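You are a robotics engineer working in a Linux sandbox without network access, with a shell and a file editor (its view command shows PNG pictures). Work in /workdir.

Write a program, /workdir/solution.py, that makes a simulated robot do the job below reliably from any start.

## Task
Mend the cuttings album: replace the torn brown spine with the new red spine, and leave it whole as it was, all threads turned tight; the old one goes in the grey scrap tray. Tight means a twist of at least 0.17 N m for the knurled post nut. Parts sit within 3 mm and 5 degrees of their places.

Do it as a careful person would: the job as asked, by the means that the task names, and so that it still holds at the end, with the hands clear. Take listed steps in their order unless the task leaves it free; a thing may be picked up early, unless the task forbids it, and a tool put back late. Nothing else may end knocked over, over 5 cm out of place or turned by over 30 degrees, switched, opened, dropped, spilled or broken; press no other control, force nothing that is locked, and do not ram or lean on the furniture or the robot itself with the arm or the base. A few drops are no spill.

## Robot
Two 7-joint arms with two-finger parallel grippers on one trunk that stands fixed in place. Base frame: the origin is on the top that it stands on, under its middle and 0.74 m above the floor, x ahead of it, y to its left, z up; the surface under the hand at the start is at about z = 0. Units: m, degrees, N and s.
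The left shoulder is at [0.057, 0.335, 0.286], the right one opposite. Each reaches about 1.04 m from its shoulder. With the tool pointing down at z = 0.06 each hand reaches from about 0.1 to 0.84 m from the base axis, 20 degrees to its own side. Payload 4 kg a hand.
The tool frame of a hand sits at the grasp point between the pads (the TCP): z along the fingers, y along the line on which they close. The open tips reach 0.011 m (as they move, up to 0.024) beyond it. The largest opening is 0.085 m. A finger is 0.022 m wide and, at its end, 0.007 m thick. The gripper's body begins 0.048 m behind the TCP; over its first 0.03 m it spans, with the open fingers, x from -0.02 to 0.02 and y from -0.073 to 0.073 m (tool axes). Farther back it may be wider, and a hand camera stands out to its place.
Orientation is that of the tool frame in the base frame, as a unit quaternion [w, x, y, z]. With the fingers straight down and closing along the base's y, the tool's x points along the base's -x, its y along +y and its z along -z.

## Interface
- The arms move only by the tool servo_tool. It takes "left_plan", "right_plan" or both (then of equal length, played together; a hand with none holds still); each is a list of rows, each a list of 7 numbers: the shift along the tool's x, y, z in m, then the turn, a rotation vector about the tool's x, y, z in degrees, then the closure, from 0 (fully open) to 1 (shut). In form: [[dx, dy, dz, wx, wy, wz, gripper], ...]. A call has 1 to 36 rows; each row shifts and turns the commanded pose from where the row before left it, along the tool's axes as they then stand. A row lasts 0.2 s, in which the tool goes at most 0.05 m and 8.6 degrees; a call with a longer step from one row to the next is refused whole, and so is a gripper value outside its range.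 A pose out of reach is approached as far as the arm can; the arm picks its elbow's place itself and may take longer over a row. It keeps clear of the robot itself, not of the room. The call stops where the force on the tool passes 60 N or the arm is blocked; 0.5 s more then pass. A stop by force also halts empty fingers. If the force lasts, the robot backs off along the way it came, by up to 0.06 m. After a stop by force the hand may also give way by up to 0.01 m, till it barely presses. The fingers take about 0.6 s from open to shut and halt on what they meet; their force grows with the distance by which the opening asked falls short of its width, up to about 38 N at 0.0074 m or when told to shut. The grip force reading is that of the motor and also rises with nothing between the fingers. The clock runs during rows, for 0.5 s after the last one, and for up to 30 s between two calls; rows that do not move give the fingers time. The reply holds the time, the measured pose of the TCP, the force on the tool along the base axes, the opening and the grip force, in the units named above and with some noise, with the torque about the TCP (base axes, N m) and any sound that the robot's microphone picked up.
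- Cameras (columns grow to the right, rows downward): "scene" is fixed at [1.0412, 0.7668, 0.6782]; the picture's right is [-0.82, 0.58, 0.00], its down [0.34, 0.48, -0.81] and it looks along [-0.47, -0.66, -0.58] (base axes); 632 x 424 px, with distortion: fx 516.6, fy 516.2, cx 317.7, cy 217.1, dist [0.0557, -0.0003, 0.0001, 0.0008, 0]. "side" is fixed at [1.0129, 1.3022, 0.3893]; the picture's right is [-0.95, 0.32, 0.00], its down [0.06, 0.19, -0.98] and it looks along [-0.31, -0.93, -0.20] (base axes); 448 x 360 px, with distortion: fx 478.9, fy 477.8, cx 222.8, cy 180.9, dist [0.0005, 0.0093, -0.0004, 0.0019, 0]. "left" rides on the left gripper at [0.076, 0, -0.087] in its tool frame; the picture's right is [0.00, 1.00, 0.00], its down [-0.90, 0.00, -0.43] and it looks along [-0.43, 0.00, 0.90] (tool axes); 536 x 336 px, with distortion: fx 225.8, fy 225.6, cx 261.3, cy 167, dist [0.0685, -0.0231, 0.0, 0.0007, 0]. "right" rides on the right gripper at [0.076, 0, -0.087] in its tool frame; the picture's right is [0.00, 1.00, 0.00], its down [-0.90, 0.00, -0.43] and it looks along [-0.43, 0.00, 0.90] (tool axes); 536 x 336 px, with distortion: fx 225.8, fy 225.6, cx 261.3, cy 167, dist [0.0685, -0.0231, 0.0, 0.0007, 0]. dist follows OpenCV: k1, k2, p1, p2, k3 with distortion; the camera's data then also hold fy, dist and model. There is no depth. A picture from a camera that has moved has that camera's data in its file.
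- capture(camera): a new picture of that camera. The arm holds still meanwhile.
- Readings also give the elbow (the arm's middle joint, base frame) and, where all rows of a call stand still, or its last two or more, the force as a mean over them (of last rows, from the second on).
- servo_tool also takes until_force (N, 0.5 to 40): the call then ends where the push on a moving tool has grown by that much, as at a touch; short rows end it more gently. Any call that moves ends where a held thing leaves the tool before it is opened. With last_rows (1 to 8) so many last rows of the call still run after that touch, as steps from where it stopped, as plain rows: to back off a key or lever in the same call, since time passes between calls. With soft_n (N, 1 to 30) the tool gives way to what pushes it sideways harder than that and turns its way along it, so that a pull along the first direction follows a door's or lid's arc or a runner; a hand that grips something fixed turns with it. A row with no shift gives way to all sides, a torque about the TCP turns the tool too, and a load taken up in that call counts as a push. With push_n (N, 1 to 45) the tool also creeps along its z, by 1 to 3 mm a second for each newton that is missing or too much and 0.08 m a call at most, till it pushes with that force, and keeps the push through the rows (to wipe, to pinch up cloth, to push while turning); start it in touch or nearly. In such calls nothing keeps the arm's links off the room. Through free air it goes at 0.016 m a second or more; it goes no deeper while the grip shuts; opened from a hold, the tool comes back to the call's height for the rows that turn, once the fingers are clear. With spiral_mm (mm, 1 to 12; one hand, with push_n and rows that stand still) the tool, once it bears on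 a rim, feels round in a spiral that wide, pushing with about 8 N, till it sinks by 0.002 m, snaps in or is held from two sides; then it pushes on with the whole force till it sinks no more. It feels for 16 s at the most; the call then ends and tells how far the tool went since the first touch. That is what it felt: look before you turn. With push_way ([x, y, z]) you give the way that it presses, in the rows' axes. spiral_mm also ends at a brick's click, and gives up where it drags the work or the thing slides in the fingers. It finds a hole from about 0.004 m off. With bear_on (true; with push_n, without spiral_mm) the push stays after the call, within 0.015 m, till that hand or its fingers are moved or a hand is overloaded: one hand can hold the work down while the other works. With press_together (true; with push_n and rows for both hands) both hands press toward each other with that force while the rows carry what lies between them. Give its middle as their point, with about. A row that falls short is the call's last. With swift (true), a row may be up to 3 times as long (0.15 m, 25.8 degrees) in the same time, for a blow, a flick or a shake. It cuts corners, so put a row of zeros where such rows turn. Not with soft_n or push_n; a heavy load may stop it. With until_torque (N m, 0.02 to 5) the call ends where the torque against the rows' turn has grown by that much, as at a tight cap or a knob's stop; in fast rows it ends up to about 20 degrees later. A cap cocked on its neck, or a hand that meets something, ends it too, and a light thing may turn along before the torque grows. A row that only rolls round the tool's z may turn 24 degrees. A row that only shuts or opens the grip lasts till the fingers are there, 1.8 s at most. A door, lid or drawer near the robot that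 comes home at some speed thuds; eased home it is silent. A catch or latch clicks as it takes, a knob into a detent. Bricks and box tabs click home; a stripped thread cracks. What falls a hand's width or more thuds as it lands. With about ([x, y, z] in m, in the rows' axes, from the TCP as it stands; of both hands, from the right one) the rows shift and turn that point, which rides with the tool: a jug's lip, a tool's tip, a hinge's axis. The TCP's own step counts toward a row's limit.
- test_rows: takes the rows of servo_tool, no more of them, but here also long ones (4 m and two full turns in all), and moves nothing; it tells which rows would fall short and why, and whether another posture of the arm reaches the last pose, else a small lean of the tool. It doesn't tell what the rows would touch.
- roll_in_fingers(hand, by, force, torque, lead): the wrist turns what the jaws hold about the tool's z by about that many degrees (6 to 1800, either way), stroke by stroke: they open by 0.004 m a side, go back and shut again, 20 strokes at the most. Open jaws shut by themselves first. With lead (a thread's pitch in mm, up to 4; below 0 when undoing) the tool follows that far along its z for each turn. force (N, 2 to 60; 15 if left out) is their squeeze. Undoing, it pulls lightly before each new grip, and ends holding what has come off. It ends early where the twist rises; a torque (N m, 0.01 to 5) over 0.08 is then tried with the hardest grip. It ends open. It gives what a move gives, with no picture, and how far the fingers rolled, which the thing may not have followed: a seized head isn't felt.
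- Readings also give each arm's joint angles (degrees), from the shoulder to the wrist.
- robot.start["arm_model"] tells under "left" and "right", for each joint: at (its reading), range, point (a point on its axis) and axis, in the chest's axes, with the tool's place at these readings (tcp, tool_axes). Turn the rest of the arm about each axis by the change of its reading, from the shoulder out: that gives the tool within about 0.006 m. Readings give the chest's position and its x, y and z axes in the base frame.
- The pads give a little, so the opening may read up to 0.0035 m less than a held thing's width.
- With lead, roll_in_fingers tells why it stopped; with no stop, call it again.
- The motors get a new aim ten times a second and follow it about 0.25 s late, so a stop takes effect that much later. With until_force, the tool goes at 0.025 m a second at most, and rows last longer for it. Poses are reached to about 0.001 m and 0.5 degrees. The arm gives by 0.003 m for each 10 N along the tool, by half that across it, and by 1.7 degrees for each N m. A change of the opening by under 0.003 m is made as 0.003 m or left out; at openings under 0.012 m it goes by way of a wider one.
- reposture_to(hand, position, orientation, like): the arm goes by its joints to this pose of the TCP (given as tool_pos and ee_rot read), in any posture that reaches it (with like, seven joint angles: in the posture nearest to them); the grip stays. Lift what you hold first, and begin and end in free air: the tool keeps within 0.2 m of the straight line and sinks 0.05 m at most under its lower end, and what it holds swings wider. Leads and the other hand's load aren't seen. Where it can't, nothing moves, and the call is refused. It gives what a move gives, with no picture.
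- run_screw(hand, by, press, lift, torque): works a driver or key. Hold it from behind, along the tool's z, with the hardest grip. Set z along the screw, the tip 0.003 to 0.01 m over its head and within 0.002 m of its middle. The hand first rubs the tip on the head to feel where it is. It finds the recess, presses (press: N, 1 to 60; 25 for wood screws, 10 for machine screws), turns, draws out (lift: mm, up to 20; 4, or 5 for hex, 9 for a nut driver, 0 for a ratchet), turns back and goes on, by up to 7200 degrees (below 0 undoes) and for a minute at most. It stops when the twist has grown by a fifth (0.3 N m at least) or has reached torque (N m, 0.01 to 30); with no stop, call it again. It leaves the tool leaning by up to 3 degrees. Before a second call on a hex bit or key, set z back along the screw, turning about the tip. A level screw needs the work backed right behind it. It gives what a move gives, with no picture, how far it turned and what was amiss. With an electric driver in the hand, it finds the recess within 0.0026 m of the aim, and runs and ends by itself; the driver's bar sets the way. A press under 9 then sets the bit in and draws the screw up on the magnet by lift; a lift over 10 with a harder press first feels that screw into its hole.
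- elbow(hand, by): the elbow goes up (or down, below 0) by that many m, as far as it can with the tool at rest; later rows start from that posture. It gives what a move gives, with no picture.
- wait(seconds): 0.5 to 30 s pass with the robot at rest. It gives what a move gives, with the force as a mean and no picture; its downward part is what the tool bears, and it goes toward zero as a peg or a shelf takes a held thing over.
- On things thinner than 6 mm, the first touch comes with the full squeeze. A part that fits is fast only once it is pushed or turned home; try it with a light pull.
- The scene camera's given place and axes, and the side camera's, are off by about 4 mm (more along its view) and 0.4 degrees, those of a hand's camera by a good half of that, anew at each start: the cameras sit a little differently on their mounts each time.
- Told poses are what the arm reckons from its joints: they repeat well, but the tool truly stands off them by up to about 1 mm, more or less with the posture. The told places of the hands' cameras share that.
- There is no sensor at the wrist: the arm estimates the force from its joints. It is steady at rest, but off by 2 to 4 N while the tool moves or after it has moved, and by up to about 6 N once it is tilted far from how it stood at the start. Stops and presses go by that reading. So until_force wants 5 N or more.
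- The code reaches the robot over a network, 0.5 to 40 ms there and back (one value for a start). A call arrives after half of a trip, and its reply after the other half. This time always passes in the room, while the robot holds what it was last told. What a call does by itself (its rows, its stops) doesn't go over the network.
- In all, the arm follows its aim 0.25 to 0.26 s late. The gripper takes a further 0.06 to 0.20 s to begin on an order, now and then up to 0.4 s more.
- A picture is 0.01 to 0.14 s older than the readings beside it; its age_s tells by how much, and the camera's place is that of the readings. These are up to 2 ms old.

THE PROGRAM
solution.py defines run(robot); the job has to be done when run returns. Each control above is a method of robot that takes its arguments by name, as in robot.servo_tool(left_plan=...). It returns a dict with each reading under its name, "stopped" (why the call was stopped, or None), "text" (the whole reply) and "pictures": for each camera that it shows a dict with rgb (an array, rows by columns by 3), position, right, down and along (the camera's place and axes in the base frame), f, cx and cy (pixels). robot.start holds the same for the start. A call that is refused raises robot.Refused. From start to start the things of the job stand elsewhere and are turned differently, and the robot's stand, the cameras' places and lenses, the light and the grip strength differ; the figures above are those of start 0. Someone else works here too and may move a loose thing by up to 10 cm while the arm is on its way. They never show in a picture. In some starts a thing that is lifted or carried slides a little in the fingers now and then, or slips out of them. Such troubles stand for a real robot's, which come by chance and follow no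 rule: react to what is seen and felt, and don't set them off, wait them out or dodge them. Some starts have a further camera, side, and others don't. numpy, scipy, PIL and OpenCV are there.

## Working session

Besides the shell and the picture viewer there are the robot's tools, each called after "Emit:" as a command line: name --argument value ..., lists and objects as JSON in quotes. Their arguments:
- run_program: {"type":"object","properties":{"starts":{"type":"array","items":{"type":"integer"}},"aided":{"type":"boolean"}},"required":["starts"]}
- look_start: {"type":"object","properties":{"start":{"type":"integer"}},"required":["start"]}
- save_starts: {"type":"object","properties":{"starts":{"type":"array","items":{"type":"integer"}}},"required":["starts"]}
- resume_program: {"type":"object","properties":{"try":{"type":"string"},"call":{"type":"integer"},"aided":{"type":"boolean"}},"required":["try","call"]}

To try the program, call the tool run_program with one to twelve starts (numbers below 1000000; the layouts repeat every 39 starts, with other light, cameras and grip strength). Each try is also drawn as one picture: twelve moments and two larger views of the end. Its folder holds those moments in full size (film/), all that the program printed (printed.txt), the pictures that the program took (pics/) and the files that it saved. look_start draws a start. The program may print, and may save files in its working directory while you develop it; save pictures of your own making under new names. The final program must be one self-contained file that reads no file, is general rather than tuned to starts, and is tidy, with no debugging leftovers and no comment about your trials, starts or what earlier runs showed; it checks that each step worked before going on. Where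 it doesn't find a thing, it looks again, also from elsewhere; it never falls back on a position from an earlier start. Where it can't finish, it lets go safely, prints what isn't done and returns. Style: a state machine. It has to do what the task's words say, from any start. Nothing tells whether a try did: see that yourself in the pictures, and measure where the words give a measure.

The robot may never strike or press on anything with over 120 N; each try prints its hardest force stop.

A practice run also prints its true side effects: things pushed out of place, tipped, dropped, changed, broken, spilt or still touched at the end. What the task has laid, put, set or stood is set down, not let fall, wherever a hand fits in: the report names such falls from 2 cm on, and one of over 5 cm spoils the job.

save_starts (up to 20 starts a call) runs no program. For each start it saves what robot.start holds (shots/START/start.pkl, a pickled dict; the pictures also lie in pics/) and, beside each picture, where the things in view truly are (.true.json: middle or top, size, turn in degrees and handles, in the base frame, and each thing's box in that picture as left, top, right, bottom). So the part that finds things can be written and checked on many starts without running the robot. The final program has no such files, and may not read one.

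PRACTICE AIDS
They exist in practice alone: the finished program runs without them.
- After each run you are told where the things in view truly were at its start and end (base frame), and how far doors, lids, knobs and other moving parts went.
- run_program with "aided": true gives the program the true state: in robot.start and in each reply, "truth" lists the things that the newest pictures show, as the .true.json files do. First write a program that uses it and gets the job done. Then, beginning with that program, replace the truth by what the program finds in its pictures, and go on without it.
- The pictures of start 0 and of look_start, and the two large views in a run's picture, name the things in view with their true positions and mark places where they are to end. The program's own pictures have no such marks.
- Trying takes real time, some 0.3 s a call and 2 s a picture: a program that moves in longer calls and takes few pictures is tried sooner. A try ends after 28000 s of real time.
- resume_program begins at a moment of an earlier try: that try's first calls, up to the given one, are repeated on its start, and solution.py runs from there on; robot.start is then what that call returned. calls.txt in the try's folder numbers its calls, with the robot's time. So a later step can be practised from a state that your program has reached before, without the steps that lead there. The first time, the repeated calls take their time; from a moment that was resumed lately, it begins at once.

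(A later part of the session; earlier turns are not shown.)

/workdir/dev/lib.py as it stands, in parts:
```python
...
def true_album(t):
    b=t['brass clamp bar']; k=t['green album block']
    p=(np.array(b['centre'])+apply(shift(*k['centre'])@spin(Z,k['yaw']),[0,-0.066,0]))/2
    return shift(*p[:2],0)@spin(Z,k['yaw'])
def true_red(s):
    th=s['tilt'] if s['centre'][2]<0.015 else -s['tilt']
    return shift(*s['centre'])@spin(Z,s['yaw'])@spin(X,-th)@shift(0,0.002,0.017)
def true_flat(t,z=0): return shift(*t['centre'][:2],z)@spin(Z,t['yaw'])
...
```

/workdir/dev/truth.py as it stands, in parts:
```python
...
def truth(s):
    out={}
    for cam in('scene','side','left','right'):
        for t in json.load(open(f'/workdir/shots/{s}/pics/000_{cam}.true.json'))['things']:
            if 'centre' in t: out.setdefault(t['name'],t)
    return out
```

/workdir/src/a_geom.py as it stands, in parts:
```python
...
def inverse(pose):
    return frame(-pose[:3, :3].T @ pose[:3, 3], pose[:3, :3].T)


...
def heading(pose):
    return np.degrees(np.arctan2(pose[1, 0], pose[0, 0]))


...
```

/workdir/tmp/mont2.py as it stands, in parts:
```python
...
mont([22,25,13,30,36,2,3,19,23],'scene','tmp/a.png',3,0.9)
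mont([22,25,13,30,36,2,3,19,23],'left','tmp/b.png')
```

```bash
cd /workdir; for f in dev/lib.py dev/v1.py dev/dbg.py dev/truth.py dev/red.py dev/inh.py dev/co.py dev/reach.py dev/tents.py dev/e3.py dev/e9.py dev/e8.py dev/e7.py dev/e6.py dev/e5.py tmp/lg.py; do echo "#### $f"; cat $f; done
```

```text
#### dev/lib.py
import glob,pickle,sys,os
for f in sorted(glob.glob('/workdir/src/*.py')): exec(compile(open(f).read(),f,'exec'))
sys.path.insert(0,'/workdir/dev')
from truth import *
from PIL import Image,ImageDraw
np.set_printoptions(precision=4,suppress=True,linewidth=170)
def log(run): return pickle.load(open(glob.glob(f'/workdir/runs/{run}*/log.pkl')[0],'rb'))
def ortho(v,F,xr,yr,res):
    xs=np.arange(xr[0],xr[1],res); ys=np.arange(yr[1],yr[0],-res)
    P=np.stack([*np.meshgrid(xs,ys),np.zeros((len(ys),len(xs)))],-1)
    return v.sample(v.project(apply(F,P))).clip(0,255).astype(np.uint8)
def ruler(im,xr,yr,res,step=0.01):
    im=Image.fromarray(im); d=ImageDraw.Draw(im)
    for x in np.arange(np.ceil(xr[0]/step)*step,xr[1],step):
        u=(x-xr[0])/res; d.line([(u,0),(u,8)],fill='cyan'); d.text((u+2,8),'%d'%round(x*1e3),fill='cyan')
    for y in np.arange(np.ceil(yr[0]/step)*step,yr[1],step):
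        u=(yr[1]-y)/res; d.line([(0,u),(8,u)],fill='cyan'); d.text((10,u-5),'%d'%round(y*1e3),fill='cyan')
    return im
def stack(ims,out,vertical=True):
    ims=[i if isinstance(i,Image.Image) else Image.fromarray(i) for i in ims]
    W=max(i.width for i in ims) if vertical else sum(i.width for i in ims); H=sum(i.height for i in ims) if vertical else max(i.height for i in ims)
    M=Image.new('RGB',(W,H)); o=0
    for i in ims: M.paste(i,(0,o) if vertical else (o,0)); o+=i.height if vertical else i.width
    M.save(out)
def true_album(t):
    b=t['brass clamp bar']; k=t['green album block']
    p=(np.array(b['centre'])+apply(shift(*k['centre'])@spin(Z,k['yaw']),[0,-0.066,0]))/2
    return shift(*p[:2],0)@spin(Z,k['yaw'])
def true_red(s):
    th=s['tilt'] if s['centre'][2]<0.015 else -s['tilt']
    return shift(*s['centre'])@spin(Z,s['yaw'])@spin(X,-th)@shift(0,0.002,0.017)
def true_flat(t,z=0): return shift(*t['centre'][:2],z)@spin(Z,t['yaw'])
def scatter(D,ij,xr,yr,col,size=700):
    im=Image.new('RGB',(size,size),'white'); d=ImageDraw.Draw(im)
    f=lambda x,y:((x-xr[0])/(xr[1]-xr[0])*size,(yr[1]-y)/(yr[1]-yr[0])*size)
    for r,ax in((xr,0),(yr,1)):
        st=0.2 if r[1]-r[0]<3.5 else 0.5
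        for g in np.arange(np.ceil(r[0]/st)*st,r[1],st):
            a,b=(f(g,yr[0]),f(g,yr[1])) if ax==0 else (f(xr[0],g),f(xr[1],g)); d.line([a,b],fill=(220,220,220)); d.text((a[0]+1,a[1]-11),'%.1f'%g,fill='black')
    for k,q in D.items():
        for p in q: u,v=f(p[ij[0]],p[ij[1]]); d.ellipse([u-1.5,v-1.5,u+1.5,v+1.5],fill=col[k])
    return im
#### dev/v1.py
exec(open('/workdir/dev/lib.py').read())
def tool_of(p):
    r=p['read']; s=p['cam']; w,x,y,z=r[s+'_ee_rot']; return frame(r[s+'_tool_pos'],Rotation.from_quat([x,y,z,w]).as_matrix()),r[s+'_grip_width']
def view(p,mount=np.eye(4)):
    v=View(p,mount)
    if p.get('cam') in('left','right'): T,w=tool_of(p); v.hide(T,finger_hulls(w))
    return v
COL=dict(cover=(0,90,0),green=(0,255,0),pale=(255,255,255),grey=(0,0,255),brass=(255,220,0),brown=(150,70,20),red=(255,0,0))
def classes(v):
    im=np.zeros_like(v.rgb)+50
    for k,c in COL.items(): m=v.materials[k][...,None]; im=im*(1-m)+m*np.array(c)
    return im.astype(np.uint8)
def outline(v):
    im=v.rgb.astype(np.uint8).copy(); e=cv2.morphologyEx(v.hidden,cv2.MORPH_GRADIENT,np.ones((2,2)))>0; im[e]=(0,255,255); return im
def sheet(ims,cols,out,k=1.0):
    ims=[i if isinstance(i,Image.Image) else Image.fromarray(i) for i in ims]
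    if k!=1: ims=[i.resize((int(i.width*k),int(i.height*k)),Image.LANCZOS) for i in ims]
    W=max(i.width for i in ims);H=max(i.height for i in ims); M=Image.new('RGB',(W*cols,H*((len(ims)+cols-1)//cols)))
    for j,i in enumerate(ims): M.paste(i,(j%cols*W,j//cols*H))
    M.save(out)
def draw(v,items,k=2,reach=3):
    im=Image.fromarray(v.rgb.astype(np.uint8)).resize((v.size[0]*k,v.size[1]*k),Image.LANCZOS); d=ImageDraw.Draw(im)
    for shape,pose,others in items:
        t=Trace(v,shape,pose,reach,others)
        if not len(t.points): continue
        m,w=t.nearest()
        for p,mm,ww in zip(t.pixels,m,w):
            u=(p+0.5)*k-0.5; c='cyan' if abs(mm)<0.8 and ww>0.15 else 'magenta'
            d.ellipse([u[0]-1,u[1]-1,u[0]+1,u[1]+1],fill=c)
    return im
def ps(P): 
    e=Rotation.from_matrix(P[:3,:3]).as_euler('ZYX',degrees=True); return '%7.2f %7.2f %6.2f  yaw %7.2f pitch %5.2f roll %6.2f'%(*(P[:3,3]*1e3),*e)
def oth(A): return [(BROWN_SPINE,A@shift(z=.04)),(STRIP,A@shift(z=.046)),(BAR,A@shift(z=.054)),(NUT,A@shift(.075,0,.064)),(NUT,A@shift(-.075,0,.064))]
def mount_of(L,s,cam,tags=('cal','album')):
    V=[view(p) for p in L if p['cam']==cam and p['tag'] in tags]; A0=true_album(truth(s))
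    A=fit_edges(V,ALBUM,A0,[.01,.01,0,0,0,3],[12,8,4,3,2,2],oth(A0),[.003,.003,.004,.3,.3,.3]); return V[0].mount,A
#### dev/dbg.py
import pickle,time
np.set_printoptions(precision=4,suppress=True,linewidth=170)
LOG=[]
def things(r,name): return [t for t in r['truth'] if t['name']==name and 'centre' in t]
def extra(r): return [l for l in r['text'].split('\n') if not l.startswith(('left_','right_','chest','clock'))]
def show(arm,tag):
    e=(arm.pose[:3,3]-arm.aim[:3,3])*1e3
    print(f"{tag:14s}{arm.side[0]} t={arm.cell.readings['clock']:.1f} p={arm.pose[:3,3]} e={np.round(e,1)} F={arm.force} T={arm.reading('torque')} w={arm.opening} g={arm.reading('grasp_force')} J={np.round(arm.joints).astype(int)} sw={arm.chain.swivel(arm.chain.forward(arm.joints)[1]):.0f}")
def snap(cell,c,tag):
    r=cell.robot.capture(camera=c); p=dict(r['pictures'][c]); p.update(tag=tag,cam=c,truth=r.get('truth'),read={k:v for k,v in cell.readings.items() if k.startswith(('left_','right_','clock'))})
    LOG.append(p); pickle.dump(LOG,open('log.pkl','wb')); return p
#### dev/truth.py
import json,pickle,numpy as np
def start(s): return pickle.load(open(f'/workdir/shots/{s}/start.pkl','rb'))
def truth(s):
    out={}
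    for cam in('scene','side','left','right'):
        for t in json.load(open(f'/workdir/shots/{s}/pics/000_{cam}.true.json'))['things']:
            if 'centre' in t: out.setdefault(t['name'],t)
    return out
#### dev/red.py
exec(open('/workdir/dev/v1.py').read())
import time
ims=[]
for run,s in [('010',s) for s in(5,9,16,19,29,35,36,33)]+[('006',s) for s in (0,2,3,4,14,23)]:
    L=pickle.load(open(f'/workdir/runs/{run}_start{s}/log.pkl','rb')); M,A=mount_of(L,s,'left'); S=true_red(truth(s)['new red spine'])
    VV=[view(p,M) for p in L if p['tag']=='red']
    for V in (VV,VV[:1],VV[1:]):
        t0=time.time(); R=[]
        for c in patches(V,RED_SPINE,'red',.03,S[:2,3]+0.03,0.12,1):
            for flip in(0,180):
                for z,roll in((.041,8),(.018,-33)):
                    g=at_height(c,z)@spin(Z,flip)@shift(0,0.002 if roll>0 else 0.011)@spin(X,roll)
                    R.append(measure(V,RED_SPINE,g,[.01,.008,.008,12,2,4],0.008)+((flip,roll),))
        R.sort(key=lambda r:-r[1]); P=R[0][0]
        wrong=[r[1] for r in R if gap(r[0],P)[1]>8]
        print(s,len(V),ps(inverse(S)@P),'sc %.2f next %.2f'%(R[0][1],max(wrong+[0])),'%.1fs'%(time.time()-t0))
        if len(V)==2: ims.append(draw(V[0],[(RED_SPINE,P,[])],1))
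sheet(ims,4,'tmp/a.png',0.93)
#### dev/inh.py
exec(open('/workdir/dev/v1.py').read())
L=log('005'); M,A=mount_of(L,6,'left'); ims=[]
def held(p,shape,depth,M,y=0,sp=[.004,.001,.002,3,3,.7]):
    T,w=tool_of(p); v=view(p,M); G=T@FINGERS_DOWN@shift(0,y,depth-tip_reach(w))
    P,sc=measure([v],shape,G,sp,0.012 if shape is not NUT else 0,reach=9); print('held',p['tag'].ljust(15),ps(inverse(G)@P),'%.2f'%sc); ims.append(draw(v,[(shape,P,[])],1)); return P
def lying(p,shape,G,o=()):
    v=view(p,M); P,sc=measure([v],shape,G,[.003,.003,.001,1,1,1.5 if shape is not NUT else 0],0.008 if shape is not NUT else 0,o,9); print('lies',p['tag'].ljust(15),ps(inverse(G)@P),'%.2f'%sc); ims.append(draw(v,[(shape,P,o)],1))
for i in(5,6,9,10): held(L[i],NUT,.006,M,sp=[.003,.001,.002,3,3,0])
for i in(13,14,15): held(L[i],BAR,.007,M)
for i in(18,19,20): held(L[i],STRIP,.005,M)
for i in(23,24,26): held(L[i],BROWN_SPINE,.007,M,.002)
lying(L[7],NUT,A@shift(.075,.135,.042)); lying(L[11],NUT,A@shift(-.075,.135,.042))
lying(L[12],BAR,A@shift(z=.054)); lying(L[16],BAR,A@shift(0,.102,.04)); lying(L[17],STRIP,A@shift(z=.046)); lying(L[21],STRIP,A@shift(0,.06,.038)); lying(L[22],BROWN_SPINE,A@shift(z=.04))
for s in(0,3,14):
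    L=pickle.load(open(f'/workdir/runs/006_start{s}/log.pkl','rb')); M,A=mount_of(L,s,'left'); p=L[8]
    T,w=tool_of(p); v=view(p,M); R=[]
    for flip in(0,180):
        G=T@FINGERS_DOWN@spin(Z,flip)@shift(0,.002,.006-tip_reach(w)); P,sc=measure([v],RED_SPINE,G,[.004,.001,.003,8,3,.7],.012,reach=9); R.append((sc,P)); print(s,flip,ps(inverse(G)@P),'%.2f'%sc)
    ims.append(draw(v,[(RED_SPINE,max(R,key=lambda r:r[0])[1],[])],1))
sheet(ims,4,'tmp/a.png',0.93)
#### dev/co.py
exec(open('/workdir/dev/v1.py').read())
import time
for s in range(39):
    st=start(s); t=truth(s); V=[]
    for c in('scene','left','right'):
        p=dict(st['pictures'][c]); p['cam']=c; p['read']=st; V.append(view(p))
    out=[]; t0=time.time()
    for name,shape,mat,z,off in(('green album block',ALBUM,'green',.032,.02),('new red spine',RED_SPINE,'red',.025,0),('grey scrap tray',TRAY,'grey',.02,0)):
        c=patches(V,shape,mat,z,(0.3,0),0.85,3)
        if name not in t: out.append('?'); continue
        T=true_flat(t[name])@shift(0,off); e=[inverse(T)@k for k in c]
        i=[k for k,x in enumerate(e) if np.hypot(*x[:2,3])<.06]
        out.append('#%d %4.0f %4.0f %4.0f'%(i[0],*e[i[0]][:2,3]*1e3,(heading(e[i[0]])+90)%180-90) if i else 'MISS '+str([np.round(k[:2,3],2).tolist() for k in c]))
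    print(s,' | '.join(out),'%.1f'%(time.time()-t0))
#### dev/reach.py
exec(open('/workdir/dev/lib.py').read())
for s in range(39):
    st=start(s); t=truth(s); ch={k:Chain(st,k) for k in('left','right')}
    if 'new red spine' not in t: print(s,'no red'); continue
    A=true_album(t); S=true_red(t['new red spine']); th=-np.degrees(np.arcsin(S[2,1])); goal=A@shift(z=0.040)
    def G(d,lam,x): return shift(x,0.020,0)@spin(X,d)@shift(0,-0.022,-0.006)@spin(Y,lam)@shift(z=0.0222)@FINGERS_DOWN
    row=[]
    for d in ([0] if th<20 else [0,6,12,18,24]):
        best=None
        for lam in (0,-5,5,-10,10,-15,15,-20,20):
            ds=[ch['left'].stretch(shift(z=z)@P@G(d,lam,0)) for P in (S,goal) for z in (0,0.035)]
            if best is None: first=(ds[0],ds[1],ds[3])
            best=1
            if min(ds)>0.255 and max(ds)<0.726: best=lam; break
            best='-'
        row.append(f'd{d}:{first[0]:.2f}/{first[2]:.3f} lam {best}')
    print(s,'th %3.0f'%th,' | '.join(row),' R %.3f'%ch['right'].stretch(goal@shift(z=0.05)@FINGERS_DOWN))
#### dev/tents.py
exec(open('/workdir/dev/lib.py').read())
ims=[]
for s in [2,3,4,9,11,14,16,17,18,23,29,31,33,34,22,25,0,26,36,6]:
    t=truth(s); A=true_album(t); S=true_red(t['new red spine']); th=-np.degrees(np.arcsin(S[2,1]))
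    im=Image.new('RGB',(400,330),'white'); d=ImageDraw.Draw(im)
    def px(p): return [(200-(q[1]-0.1)*340, 310-(q[0]+0.12)*340) for q in np.atleast_2d(p)]
    def rect(F,x0,x1,y0,y1,c,z=0): d.polygon(px(apply(F,[[x0,y0,z],[x1,y0,z],[x1,y1,z],[x0,y1,z]])),outline=c)
    for k,v in t.items():
        if 'size' in v and len(v['size'])==3 and k not in('new red spine','packing strip','brass clamp bar','knurled post nut') and v['centre'][2]>0:
            a,b=v['size'][0]/2,v['size'][1]/2; rect(true_flat(v),-a,a,-b,b,{'spine rest':'orange','green album block':'green'}.get(k,'grey'))
    rect(true_flat(t['spine rest']),-.11,.11,-.013,.013,'orange')
    rect(S,-.12,.12,-.024,.02,'red'); d.line(px(apply(S,[[-.12,-.024,-.034],[.12,-.024,-.034]])),fill='black',width=2)
    for p in ([.057,.335,0],[.057,-.335,0]): u=px(p)[0]; d.ellipse([u[0]-15,u[1]-15,u[0]+15,u[1]+15],outline='blue')
    d.text((3,3),f'{s} th {th:.0f}',fill='black'); ims.append(im)
M=Image.new('RGB',(2000,1320))
for i,im in enumerate(ims): M.paste(im,(i%5*400,i//5*330))
M.save('tmp/a.png')
#### dev/e3.py
def run(robot):
    cell=Cell(robot); arm=cell.arms['left']; ch=arm.chain
    bar=things(robot.start,'brass clamp bar')[0]; A=shift(*bar['centre'][:2],0)@spin(Z,bar['yaw'])
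    def tool(x,y,z,yaw=0): return A@shift(x,y,z)@spin(Z,yaw)@FINGERS_DOWN
    R=cell.arms['right']; R.move(shift(0.40,-0.42,0.3)@FINGERS_DOWN)
    g=tool(0,0.02,0.15,-90); arm.reposture(g,ch.solve(g)); show(arm,'repost'); snap(cell,'left','cal')
    for yaw in (0,90,180):
        g=tool(0,0.05,0.15,yaw); q=ch.solve(g); arm.reposture(g,q); show(arm,'repost'); print(np.round(q)); snap(cell,'left','cal')
    for sgn in (1,-1):
        g=tool(0.075*sgn,0,0.12); q=ch.solve(g); 
        mid=g@spin(Z,-q[6]); q=ch.solve(mid); arm.reposture(mid,q); show(arm,'mid'); arm.grip(0.034)
        top=mid@spin(Z,144); arm.move(top); show(arm,'wound')
        z=0.0552+tip_reach(0.025); top=at_height(top,z); arm.move(top); arm.settle(top); show(arm,'down')
        shut=1-0.019/0.085; opn=1-0.032/0.085
        for k in range(6):
            base=arm.aim; steps=[(base,shut)]
            for i in range(1,13): steps.append((base@spin(Z,-24*i)@shift(z=-0.001*24*i/360),shut))
            end=steps[-1][0]; 
            try: s=arm.play(steps+[(end,shut)])
            except robot.Refused as e:
                print('refused',e); arm.aim=base; steps=[(base,shut)]+[(base@spin(Z,-24*i),shut) for i in range(1,13)]; end=steps[-1][0]@shift(z=-0.0008); s=arm.play(steps+[(end,shut)])
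            show(arm,'stroke'); 
            s2=arm.play([(end,opn)]+[(end@spin(Z,24*i),opn) for i in range(1,13)]); show(arm,' back')
            if s or s2: print(s,s2)
        p=snap(cell,'left','six'); print(things(p,'knurled post nut'),things(p,'green album block'))
        r=arm.call('roll_in_fingers',by=-700,force=20,lead=-1.0); print(extra(r)); show(arm,'rolled')
        arm.closure=shut; arm.move(shift(z=0.02)@arm.aim,step=0.01); snap(cell,'left','lifted'); show(arm,'lifted')
        g=tool(0.075*sgn,0.135,0.10); arm.move(g); show(arm,'carried'); snap(cell,'left','carried')
        arm.move(at_height(g,0.064)); print(arm.move(at_height(g,0.05),step=0.004,until_force=6)); show(arm,'set')
        arm.grip(0.04); arm.move(at_height(g,0.12)); snap(cell,'left','parked')
        arm.call('elbow',by=0.3); show(arm,'elbow')
    for name,w,top,th,y in (('bar',0.018,0.054,0.008,0.102),('strip',0.026,0.046,0.006,0.060)):
        g=tool(0,0,0.10); arm.move(g); snap(cell,'left',name+' on stack'); arm.grip(w+0.012)
        g=tool(0,0,top-th+0.001+tip_reach(w)); arm.move(g); arm.settle(g); arm.grip(w-0.008); show(arm,name+' gripped'); snap(cell,'left',name+' gripped')
        print(arm.move(shift(z=0.065-top+th)@g,step=0.005)); show(arm,'lifted'); snap(cell,'left',name+' lifted')
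        g2=tool(0,y,arm.aim[2,3]); arm.move(g2,step=0.03); snap(cell,'left',name+' carried')
        arm.move(at_height(g2,0.038+tip_reach(w))); print(arm.move(at_height(g2,0.028+tip_reach(w)),step=0.004,until_force=6)); show(arm,'set')
        arm.grip(w+0.010); arm.move(at_height(g2,0.11)); snap(cell,'left',name+' parked')
    g=tool(0,-0.002,0.10); arm.move(g); snap(cell,'left','spine on stack'); arm.grip(0.056)
    g=tool(0,-0.002,0.033+tip_reach(0.044)); arm.move(g); arm.settle(g); arm.grip(0.035); show(arm,'spine gripped'); snap(cell,'left','spine gripped')
    print(arm.move(shift(z=0.033)@g,step=0.005)); show(arm,'lifted'); snap(cell,'left','spine lifted'); snap(cell,'scene','spine lifted')
    arm.move(shift(z=0.02)@A@shift(y=-0.06)@inverse(A)@arm.aim); snap(cell,'left','bare'); show(arm,'away')
    R.move(A@shift(-0.12,0.06,0.09)@spin(Z,-30)@FINGERS_DOWN); p=snap(cell,'right','bare')
#### dev/e9.py
def run(robot):
    cell=Cell(robot); arm=cell.arms['right']; L=cell.arms['left']; ch=arm.chain
    s=things(robot.start,'new red spine')[0]; th=s['tilt'] if s['centre'][2]<0.015 else -s['tilt']
    S=shift(*s['centre'])@spin(Z,s['yaw'])@spin(X,-th)@shift(0,0.002,0.017)
    print(L.move(frame((0.42,0.48,0.32),L.aim[:3,:3])))
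    def rows(poses):
        out=[];a=arm.aim
        for p in poses: c=inverse(a)@p; out.append([*c[:3,3],*turn_of(c[:3,:3]),0.0]); a=p
        return np.round(out,5).tolist()
    def go(g,tag):
        t=robot.test_rows(right_plan=rows(arm.route([g]))[:36]); print('  test:',t['text'][:330].replace('\n',' '))
        r=arm.move(g); print('  ->',r); show(arm,tag); print('  elbow',arm.reading('elbow'))
    G=min((S@shift(0,-0.002,0.015)@spin(Z,f)@FINGERS_DOWN for f in(0,180)),key=lambda g:g[0,0]*-1)
    flat=shift(*G[:2,3],0.17)@spin(Z,heading(G)+180)@FINGERS_DOWN
    go(shift(0.30,0.15,0.17)@spin(Z,heading(G)+180)@FINGERS_DOWN,'album'); arm.call('elbow',by=0.3); show(arm,'elbow')
    arm.grip(0.054)
    go(shift(0.5*(0.30-flat[0,3]),0,0)@flat,'half'); go(flat,'above'); snap(cell,'right','above'); snap(cell,'scene','above')
    go(G@shift(z=-0.03),'hover'); snap(cell,'right','hover'); snap(cell,'scene','hover')
#### dev/e8.py
def run(robot):
    cell=Cell(robot)
    bar=things(robot.start,'brass clamp bar')[0]; A=shift(*bar['centre'][:2],0)@spin(Z,bar['yaw'])
    for side,sg in (('left',1),('right',-1)):
        arm=cell.arms[side]; other=cell.arms['right' if sg>0 else 'left']
        other.move(at_height(other.aim,0.3),shift(0.42,-0.42*sg,0.3)@other.aim@shift(*-np.zeros(3))@frame() if False else frame((0.42,-0.42*sg,0.3),other.aim[:3,:3]))
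        n=0
        for yaw,x,y,z in ((-90,0,0.0,0.17),(-90,0,0.01,0.11),(-45,0,0.03,0.14),(0,0,0.05,0.18),(0,0,0.0,0.105),(0,0.075,0,0.11),(45,0,0.06,0.13),(90,0,0.06,0.17),(90,0,0.04,0.11),(135,0,0.05,0.14),(180,0,0.05,0.17),(180,0,0,0.105),(180,-0.075,0,0.11)):
            g=A@shift(x,y,z)@spin(Z,yaw if sg>0 else yaw-90)@FINGERS_DOWN; q=arm.chain.solve(g)
            if q is None or arm.chain.margin(q)<6: continue
            if n%3==0: arm.reposture(g,q)
            else: arm.move(g)
            n+=1; snap(cell,side,'cal')
        arm.move(at_height(arm.aim,0.2))
        t=things(robot.start,'new red spine' if sg>0 else 'grey scrap tray')
        if t:
            T=shift(*t[0]['centre'][:2],0)@spin(Z,t[0]['yaw']%180)
            for y,z in ((0.06,0.2),(0,0.13)):
                g=T@shift(-0.02,y,z)@FINGERS_DOWN if sg>0 else T@shift(0.02,y,z)@spin(Z,180)@FINGERS_DOWN
                if arm.chain.solve(g) is not None: arm.move(g); snap(cell,side,'red' if sg>0 else 'tray')
#### dev/e7.py
def run(robot):
    cell=Cell(robot); arm=cell.arms['left']; ch=arm.chain
    arm.closure=1-0.019/0.085
    def nut(tag):
        p=snap(cell,'left',tag); n=things(p,'knurled post nut'); return [(t['centre'],t['yaw'],t['tilt']) for t in n if t['centre'][1]>0.15]
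    g=arm.aim.copy()
    for off in ((0.003,0),(0,0.003),(0.002,0),(0,-0.002),(0.0012,0),(0,0.0012),(0,0)):
        g[:2,3]=np.array([0.4938,0.1995])+off; g=at_height(g,0.092); arm.move(g); arm.settle(g)
        s=arm.move(at_height(arm.aim,0.082),step=0.002,until_force=6); print(off,(s or '')[:20],arm.pose[:3,3],arm.force,nut('t'))
        arm.move(at_height(arm.aim,0.092)); print('   up',arm.pose[:3,3],arm.force,nut('u'))
    g[:2,3]=np.array([0.4938,0.1995])+(0.0014,0); g=at_height(g,0.092); arm.move(g); arm.settle(g)
    s=arm.move(at_height(arm.aim,0.082),step=0.002,until_force=6); show(arm,'touch')
    r=arm.call('roll_in_fingers',by=1500,force=15,lead=1.0); print(extra(r)); show(arm,'rolled'); print(nut('rolled'))
    r=arm.call('roll_in_fingers',by=900,force=15,lead=1.0); print(extra(r)); show(arm,'rolled'); print(nut('rolled'))
    r=arm.call('roll_in_fingers',by=300,force=15,lead=1.0,torque=0.35); print(extra(r)); show(arm,'rolled'); print(nut('rolled'))
    r=arm.call('roll_in_fingers',by=-1500,force=20); print(extra(r)); show(arm,'rolled'); print(nut('rolled'))
#### dev/e6.py
def run(robot):
    cell=Cell(robot); arm=cell.arms['left']; ch=arm.chain
    def nut(tag):
        p=snap(cell,'left',tag); n=things(p,'knurled post nut'); return [(t['centre'][2],t['yaw']) for t in n if t['centre'][1]>0.15], [t['yaw'] for t in things(p,'green album block')]
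    def tq(tag):
        r=cell.call('wait',seconds=0.6); print(tag,'Tz',arm.reading('torque')[2],'head %.1f'%heading(arm.pose),'aim %.1f'%heading(arm.aim),nut(tag),[l for l in extra(r) if 'sound' in l.lower()])
    for k in range(3):
        arm.move(arm.aim@spin(Z,4)); tq('free')
    arm.grip(0.0); tq('shut'); show(arm,'shut')
    for k in range(14):
        arm.move(arm.aim@spin(Z,1.5 if k<6 else 6)); tq('turn')
    arm.grip(0.035); tq('open')
    r=arm.call('roll_in_fingers',by=400,force=15,lead=1.0,torque=2.0); print(extra(r)); print(nut('r'))
#### dev/e5.py
def run(robot):
    cell=Cell(robot); arm=cell.arms['left']; ch=arm.chain
    arm.closure=1-0.019/0.085
    def nut(tag):
        p=snap(cell,'left',tag); n=things(p,'knurled post nut'); print('   nut',[(t['centre'],t['yaw'],t['tilt']) for t in n if t['centre'][1]>0.15], [(t['centre'],t['yaw']) for t in things(p,'green album block')])
    show(arm,'begin'); nut('begin')
    g=arm.aim.copy(); g[:2,3]=[0.4938,0.1995]; g=at_height(g,0.092); arm.move(g); arm.settle(g); show(arm,'above'); nut('above')
    print(arm.move(at_height(arm.aim,0.082),step=0.002,until_force=6)); show(arm,'touch'); nut('touch')
    r=arm.call('roll_in_fingers',by=300,force=15,lead=1.0); print(extra(r)); show(arm,'rolled'); nut('rolled')
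    r=arm.call('roll_in_fingers',by=1800,force=15,lead=1.0,torque=0.25); print(extra(r)); show(arm,'rolled'); nut('rolled')
    r=arm.call('roll_in_fingers',by=1800,force=15,lead=1.0,torque=0.25); print(extra(r)); show(arm,'rolled'); nut('rolled')
#### tmp/lg.py
import pickle,sys
from PIL import Image,ImageDraw
def lg(path,idx,out,cols=3,k=1.0,box=None):
    L=pickle.load(open(path,'rb')); ims=[Image.fromarray(L[i]['rgb']) for i in idx]
    if box: ims=[i.crop(box) for i in ims]
    W,H=ims[0].size; W=int(W*k);H=int(H*k)
    M=Image.new('RGB',(W*cols,H*((len(ims)+cols-1)//cols)))
    for j,(i,im) in enumerate(zip(idx,ims)):
        im=im.resize((W,H),Image.LANCZOS); ImageDraw.Draw(im).text((3,3),f"{i} {L[i]['tag']}",fill='cyan'); M.paste(im,((j%cols)*W,(j//cols)*H))
    M.save(out)
if __name__=='__main__':
    a=sys.argv; lg(a[1],eval(a[2]),a[3],int(a[4]),float(a[5]),eval(a[6]) if len(a)>6 else None)
```

View /workdir/start0/pics/000_scene.png

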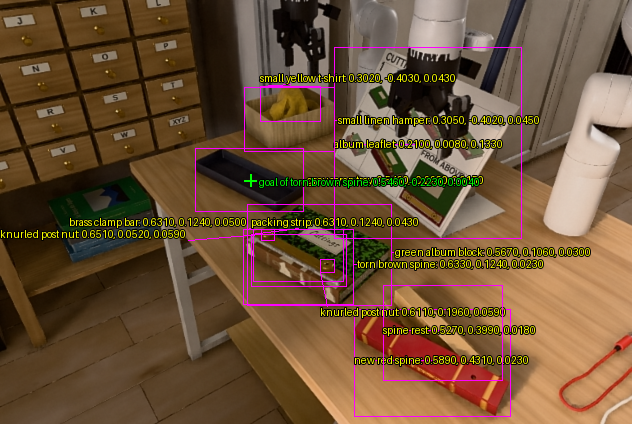

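```bash
cd /workdir; cat shots/0/pics/*scene*.true.json | head -c 5000; ls shots/0 shots/0/pics; ls runs/011_start22 runs/011_start22/*
```

```text
{"time_s": 0.0, "things": [{"name": "green album block", "centre": [0.567, 0.106, 0.03], "size": [0.24, 0.17, 0.06], "yaw": 105.0, "tilt": 0, "foot_top_z": [0.0, 0.06], "box": [247, 204, 391, 305]}, {"name": "new red spine", "centre": [0.589, 0.431, 0.023], "size": [0.24, 0.044, 0.034], "yaw": 108.0, "tilt": 17, "foot_top_z": [0.0, 0.045], "box": [354, 309, 510, 416]}, {"name": "packing strip", "centre": [0.631, 0.124, 0.043], "size": [0.22, 0.026, 0.006], "yaw": 105.0, "tilt": 0, "foot_top_z": [0.04, 0.046], "box": [251, 234, 346, 286]}, {"name": "brass clamp bar", "centre": [0.631, 0.124, 0.05], "size": [0.21, 0.018, 0.008], "yaw": 105.0, "tilt": 0, "foot_top_z": [0.046, 0.054], "box": [253, 229, 343, 281]}, {"name": "knurled post nut", "centre": [0.651, 0.052, 0.059], "size": [0.025, 0.025, 0.01], "yaw": 105.0, "tilt": 0, "foot_top_z": [0.054, 0.064], "box": [261, 229, 274, 240]}, {"name": "knurled post nut", "centre": [0.611, 0.196, 0.059], "size": [0.025, 0.025, 0.01], "yaw": 105.0, "tilt": 0, "foot_top_z": [0.054, 0.064], "box": [320, 259, 334, 272]}, {"name": "torn brown spine", "centre": [0.633, 0.124, 0.023], "size": [0.24, 0.044, 0.034], "yaw": 105.0, "tilt": 0, "foot_top_z": [0.006, 0.04], "box": [243, 229, 353, 304]}, {"name": "grey scrap tray", "top": [0.546, -0.223, 0.004], "size": [0.28, 0.086], "yaw": 105.0}, {"name": "grey scrap tray", "centre": [0.546, -0.223, 0.015], "size": [0.29, 0.095, 0.03], "yaw": 105.0, "tilt": 0, "foot_top_z": [0.0, 0.03], "box": [195, 148, 303, 211]}, {"name": "spine rest", "centre": [0.527, 0.399, 0.018], "size": [0.22, 0.07, 0.035], "yaw": 84.0, "tilt": 0, "foot_top_z": [0.0, 0.035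], "box": [383, 285, 502, 380]}, {"name": "album leaflet", "centre": [0.21, 0.008, 0.133], "size": [0.42, 0.193, 0.265], "yaw": 86.0, "tilt": 0, "foot_top_z": [0.0, 0.265], "box": [334, 47, 521, 238]}, {"name": "small yellow t-shirt", "centre": [0.302, -0.403, 0.043], "corners": [[0.205, -0.335, 0.014], [0.249, -0.475, 0.016], [0.399, -0.469, 0.017], [0.366, -0.328, 0.021]], "top_z": 0.133, "own_corners": [[0.365, -0.415, 0.007], [0.286, -0.427, 0.007], [0.279, -0.335, 0.026], [0.357, -0.46, 0.006]], "lies_open": 0.15, "neck": [0.211, -0.349, 0.006], "box": [260, 86, 320, 121]}, {"name": "small linen hamper", "centre": [0.305, -0.402, 0.045], "size": [0.165, 0.215, 0.09], "yaw": 90.0, "tilt": 0, "foot_top_z": [0.0, 0.09], "box": [244, 87, 334, 151]}]}shots/0:
pics
start.pkl

shots/0/pics:
000_left.json
000_left.png
000_left.true.json
000_right.json
000_right.png
000_right.true.json
000_scene.json
000_scene.png
000_scene.true.json
000_side.json
000_side.png
000_side.true.json
runs/011_start22/calls.txt
runs/011_start22/film.png
runs/011_start22/log.pkl
runs/011_start22/printed.txt
runs/011_start22/solution.py

runs/011_start22:
calls.txt
film
film.png
log.pkl
pics
printed.txt
solution.py

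runs/011_start22/film:
00_0s.png
01_0s.png
02_7s.png
03_7s.png
04_13s.png
05_13s.png
06_14s.png
07_14s.png
08_15s.png
09_15s.png
10_15s.png
11_15s.png

runs/011_start22/pics:
000_left.json
000_left.png
000_right.json
000_right.png
000_scene.json
000_scene.png
000_side.json
000_side.png
012_right.json
012_right.png
013_scene.json
013_scene.png
016_right.json
016_right.png
017_scene.json
017_scene.png
```

```bash
cd /workdir; sed -e 's/for s in \[2,3,4,9,11,14,16,17,18,23,29,31,33,34,22,25,0,26,36,6\]/for s in SS/' dev/tents.py > tmp/t2.py; python3 - <<'E'
src=open('tmp/t2.py').read()
SS=list(range(20)); exec(src.replace('tmp/a.png','tmp/a.png').replace("t=truth(s);","t=truth(s)\n    if 'new red spine' not in t: continue\n    pass;"))
SS=list(range(20,39)); exec(src.replace('tmp/a.png','tmp/b.png').replace("t=truth(s);","t=truth(s)\n    if 'new red spine' not in t: continue\n    pass;"))
E
python3 - <<'E'
exec(open('/workdir/dev/lib.py').read())
for s in range(39):
    t=truth(s); A=true_album(t)
    S=true_red(t['new red spine']) if 'new red spine' in t else None
    T=true_flat(t['grey scrap tray']) if 'grey scrap tray' in t else None
    f=lambda P:'%5.2f %5.2f %4.0f'%(P[0,3],P[1,3],heading(P))
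    print(s,'A',f(A),'| S',f(S),'z %.3f th %3.0f'%(S[2,3],-np.degrees(np.arcsin(S[2,1]))),'| T',f(T) if T is not None else None,'| rel S',f(inverse(A)@S),'T',f(inverse(A)@T) if T is not None else None)
E
```

```text
0 A  0.63  0.12  105 | S  0.59  0.43  108 z 0.040 th -17 | T  0.55 -0.22  105 | rel S  0.31 -0.04    3 T -0.31  0.17    0
1 A  0.60  0.05  127 | S  0.51  0.34  105 z 0.043 th  -0 | T  0.50 -0.32   81 | rel S  0.28 -0.11  -22 T -0.24  0.30  -46
2 A  0.58  0.08   56 | S  0.60  0.47  -89 z 0.017 th  33 | T  0.51 -0.21   82 | rel S  0.34  0.20 -145 T -0.28 -0.10   26
3 A  0.65 -0.07  102 | S  0.42  0.24  -74 z 0.021 th  26 | T  0.55 -0.43   94 | rel S  0.35  0.16 -176 T -0.33  0.17   -8
4 A  0.56  0.09   75 | S  0.55  0.44   99 z 0.017 th  33 | T  0.49 -0.25   87 | rel S  0.34  0.10   24 T -0.34 -0.02   12
5 A  0.53  0.16   74 | S  0.54  0.52   92 z 0.041 th  -8 | T  0.54 -0.13   97 | rel S  0.35  0.09   18 T -0.28 -0.08   23
6 A  0.49  0.13   91 | S  0.52  0.42   91 z 0.043 th  -0 | T  0.54 -0.22   99 | rel S  0.29 -0.03   -0 T -0.35 -0.04    8
7 A  0.54  0.06   93 | S  0.56  0.34   75 z 0.039 th  -4 | T  0.54 -0.28  107 | rel S  0.28 -0.04  -18 T -0.34  0.02   14
8 A  0.63  0.00   86 | S  0.51  0.31   93 z 0.043 th  -0 | T  0.55 -0.29   74 | rel S  0.30  0.14    7 T -0.30  0.06  -12
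9 A  0.55  0.08   55 | S  0.58  0.49  -60 z 0.017 th  33 | T  0.51 -0.23   91 | rel S  0.36  0.21 -115 T -0.28 -0.14   36
10 A  0.54  0.12   77 | S  0.52  0.45   99 z 0.041 th -10 | T  0.52 -0.19   80 | rel S  0.32  0.09   22 T -0.30 -0.06    3
11 A  0.69  0.05   97 | S  0.58  0.32  -72 z 0.017 th  33 | T  0.54 -0.28   73 | rel S  0.29  0.07 -169 T -0.30  0.18  -24
12 A  0.62  0.09   64 | S  0.48  0.43  106 z 0.043 th  -0 | T  0.53 -0.21   86 | rel S  0.24  0.28   42 T -0.31 -0.05   22
13 A  0.64  0.06  126 | S  0.51  0.39 -156 z 0.042 th  -4 | T  0.54 -0.29   94 | rel S  0.34 -0.08   78 T -0.22  0.29  -32
14 A  0.56 -0.11   73 | S  0.58  0.26  -97 z 0.019 th  40 | T  0.50 -0.42   95 | rel S  0.36  0.09 -170 T -0.31 -0.03   22
15 A  0.51  0.01   90 | S  0.57  0.32   59 z 0.040 th  -6 | T  0.54 -0.33   90 | rel S  0.31 -0.06  -31 T -0.34 -0.03    0
16 A  0.62  0.09   82 | S  0.57  0.42   81 z 0.017 th  33 | T  0.55 -0.23   83 | rel S  0.32  0.10   -1 T -0.33  0.03    1
17 A  0.59 -0.02   63 | S  0.62  0.40  -72 z 0.017 th  33 | T  0.53 -0.31  105 | rel S  0.39  0.17 -135 T -0.29 -0.08   42
18 A  0.67 -0.09   99 | S  0.57  0.20  101 z 0.017 th  33 | T  0.52 -0.39   90 | rel S  0.31  0.05    2 T -0.28  0.19   -9
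19 A  0.49  0.17   79 | S  0.42  0.49   91 z 0.043 th  -0 | T  0.51 -0.15   85 | rel S  0.31  0.13   12 T -0.31 -0.08    6
20 A  0.61  0.03  111 | S  0.50  0.31   72 z 0.043 th  -0 | T  0.56 -0.33   93 | rel S  0.30  0.00  -39 T -0.32  0.18  -18
21 A  0.61  0.04  118 | S  0.51  0.34  -87 z 0.043 th  -6 | T  0.51 -0.30   91 | rel S  0.31 -0.05  155 T -0.26  0.25  -27
22 A  0.30  0.19 -166 | S -0.05  0.23 -172 z 0.040 th -18 | T  0.68  0.18 -179 | rel S  0.33 -0.12   -6 T -0.36  0.10  -13
23 A  0.69 -0.11   83 | S  0.47  0.25  104 z 0.019 th  40 | T  0.51 -0.43   80 | rel S  0.32  0.26   21 T -0.34  0.14   -3
24 A  0.65  0.13  107 | S  0.47  0.45   89 z 0.043 th  -0 | T  0.53 -0.21   79 | rel S  0.36  0.07  -18 T -0.29  0.21  -28
25 A  0.34  0.20  164 | S  0.01  0.14  160 z 0.043 th  -0 | T  0.69  0.19  165 | rel S  0.30  0.15   -4 T -0.34 -0.09    1
26 A  0.66  0.11   73 | S  0.55  0.49   99 z 0.040 th -17 | T  0.54 -0.18  102 | rel S  0.33  0.21   26 T -0.32  0.03   29
27 A  0.58  0.13  106 | S  0.50  0.44  122 z 0.043 th  -0 | T  0.56 -0.22  101 | rel S  0.32 -0.01   16 T -0.33  0.12   -5
28 A  0.67  0.12   94 | S  0.48  0.42   84 z 0.043 th  -0 | T  0.51 -0.19   86 | rel S  0.31  0.17  -10 T -0.29  0.18   -8
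29 A  0.52 -0.01   65 | S  0.52  0.31   74 z 0.017 th  33 | T  0.44 -0.34   91 | rel S  0.30  0.13    9 T -0.34 -0.07   26
30 A  0.66 -0.05  105 | S  0.57  0.23   48 z 0.040 th  -6 | T  0.52 -0.38   93 | rel S  0.29  0.02  -57 T -0.28  0.22  -12
31 A  0.63 -0.04  117 | S  0.57  0.26  -84 z 0.019 th  40 | T  0.52 -0.42   92 | rel S  0.30 -0.09  159 T -0.29  0.27  -25
32 A  0.68  0.04   91 | S  0.50  0.31   97 z 0.043 th  -0 | T  0.50 -0.30   91 | rel S  0.28  0.17    6 T -0.34  0.19   -0
33 A  0.56 -0.01   66 | S  0.55  0.41  -90 z 0.019 th  40 | T  0.51 -0.32   82 | rel S  0.38  0.19 -156 T -0.31 -0.08   16
34 A  0.64  0.04   88 | S  0.62  0.34  -88 z 0.019 th  40 | T  0.55 -0.31   85 | rel S  0.30  0.02 -176 T -0.35  0.08   -3
35 A  0.50  0.00   88 | S  0.53  0.38  -96 z 0.043 th  -6 | T  0.49 -0.33   93 | rel S  0.37 -0.01  176 T -0.33 -0.00    5
36 A  0.61 -0.01   82 | S  0.43  0.35  -99 z 0.039 th -15 | T  0.50 -0.33   93 | rel S  0.33  0.23  179 T -0.32  0.07   11
37 A  0.67 -0.00   85 | S  0.52  0.29  103 z 0.043 th  -0 | T  0.56 -0.32  113 | rel S  0.28  0.17   18 T -0.32  0.09   28
38 A  0.62 -0.03  105 | S  0.51  0.26  101 z 0.043 th  -0 | T  0.49 -0.35   94 | rel S  0.31  0.04   -4 T -0.27  0.22  -11Traceback (most recent call last):
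  File "<stdin>", line 3, in <module>
  File "<string>", line 13, in <module>
KeyError: 'spine rest'
```

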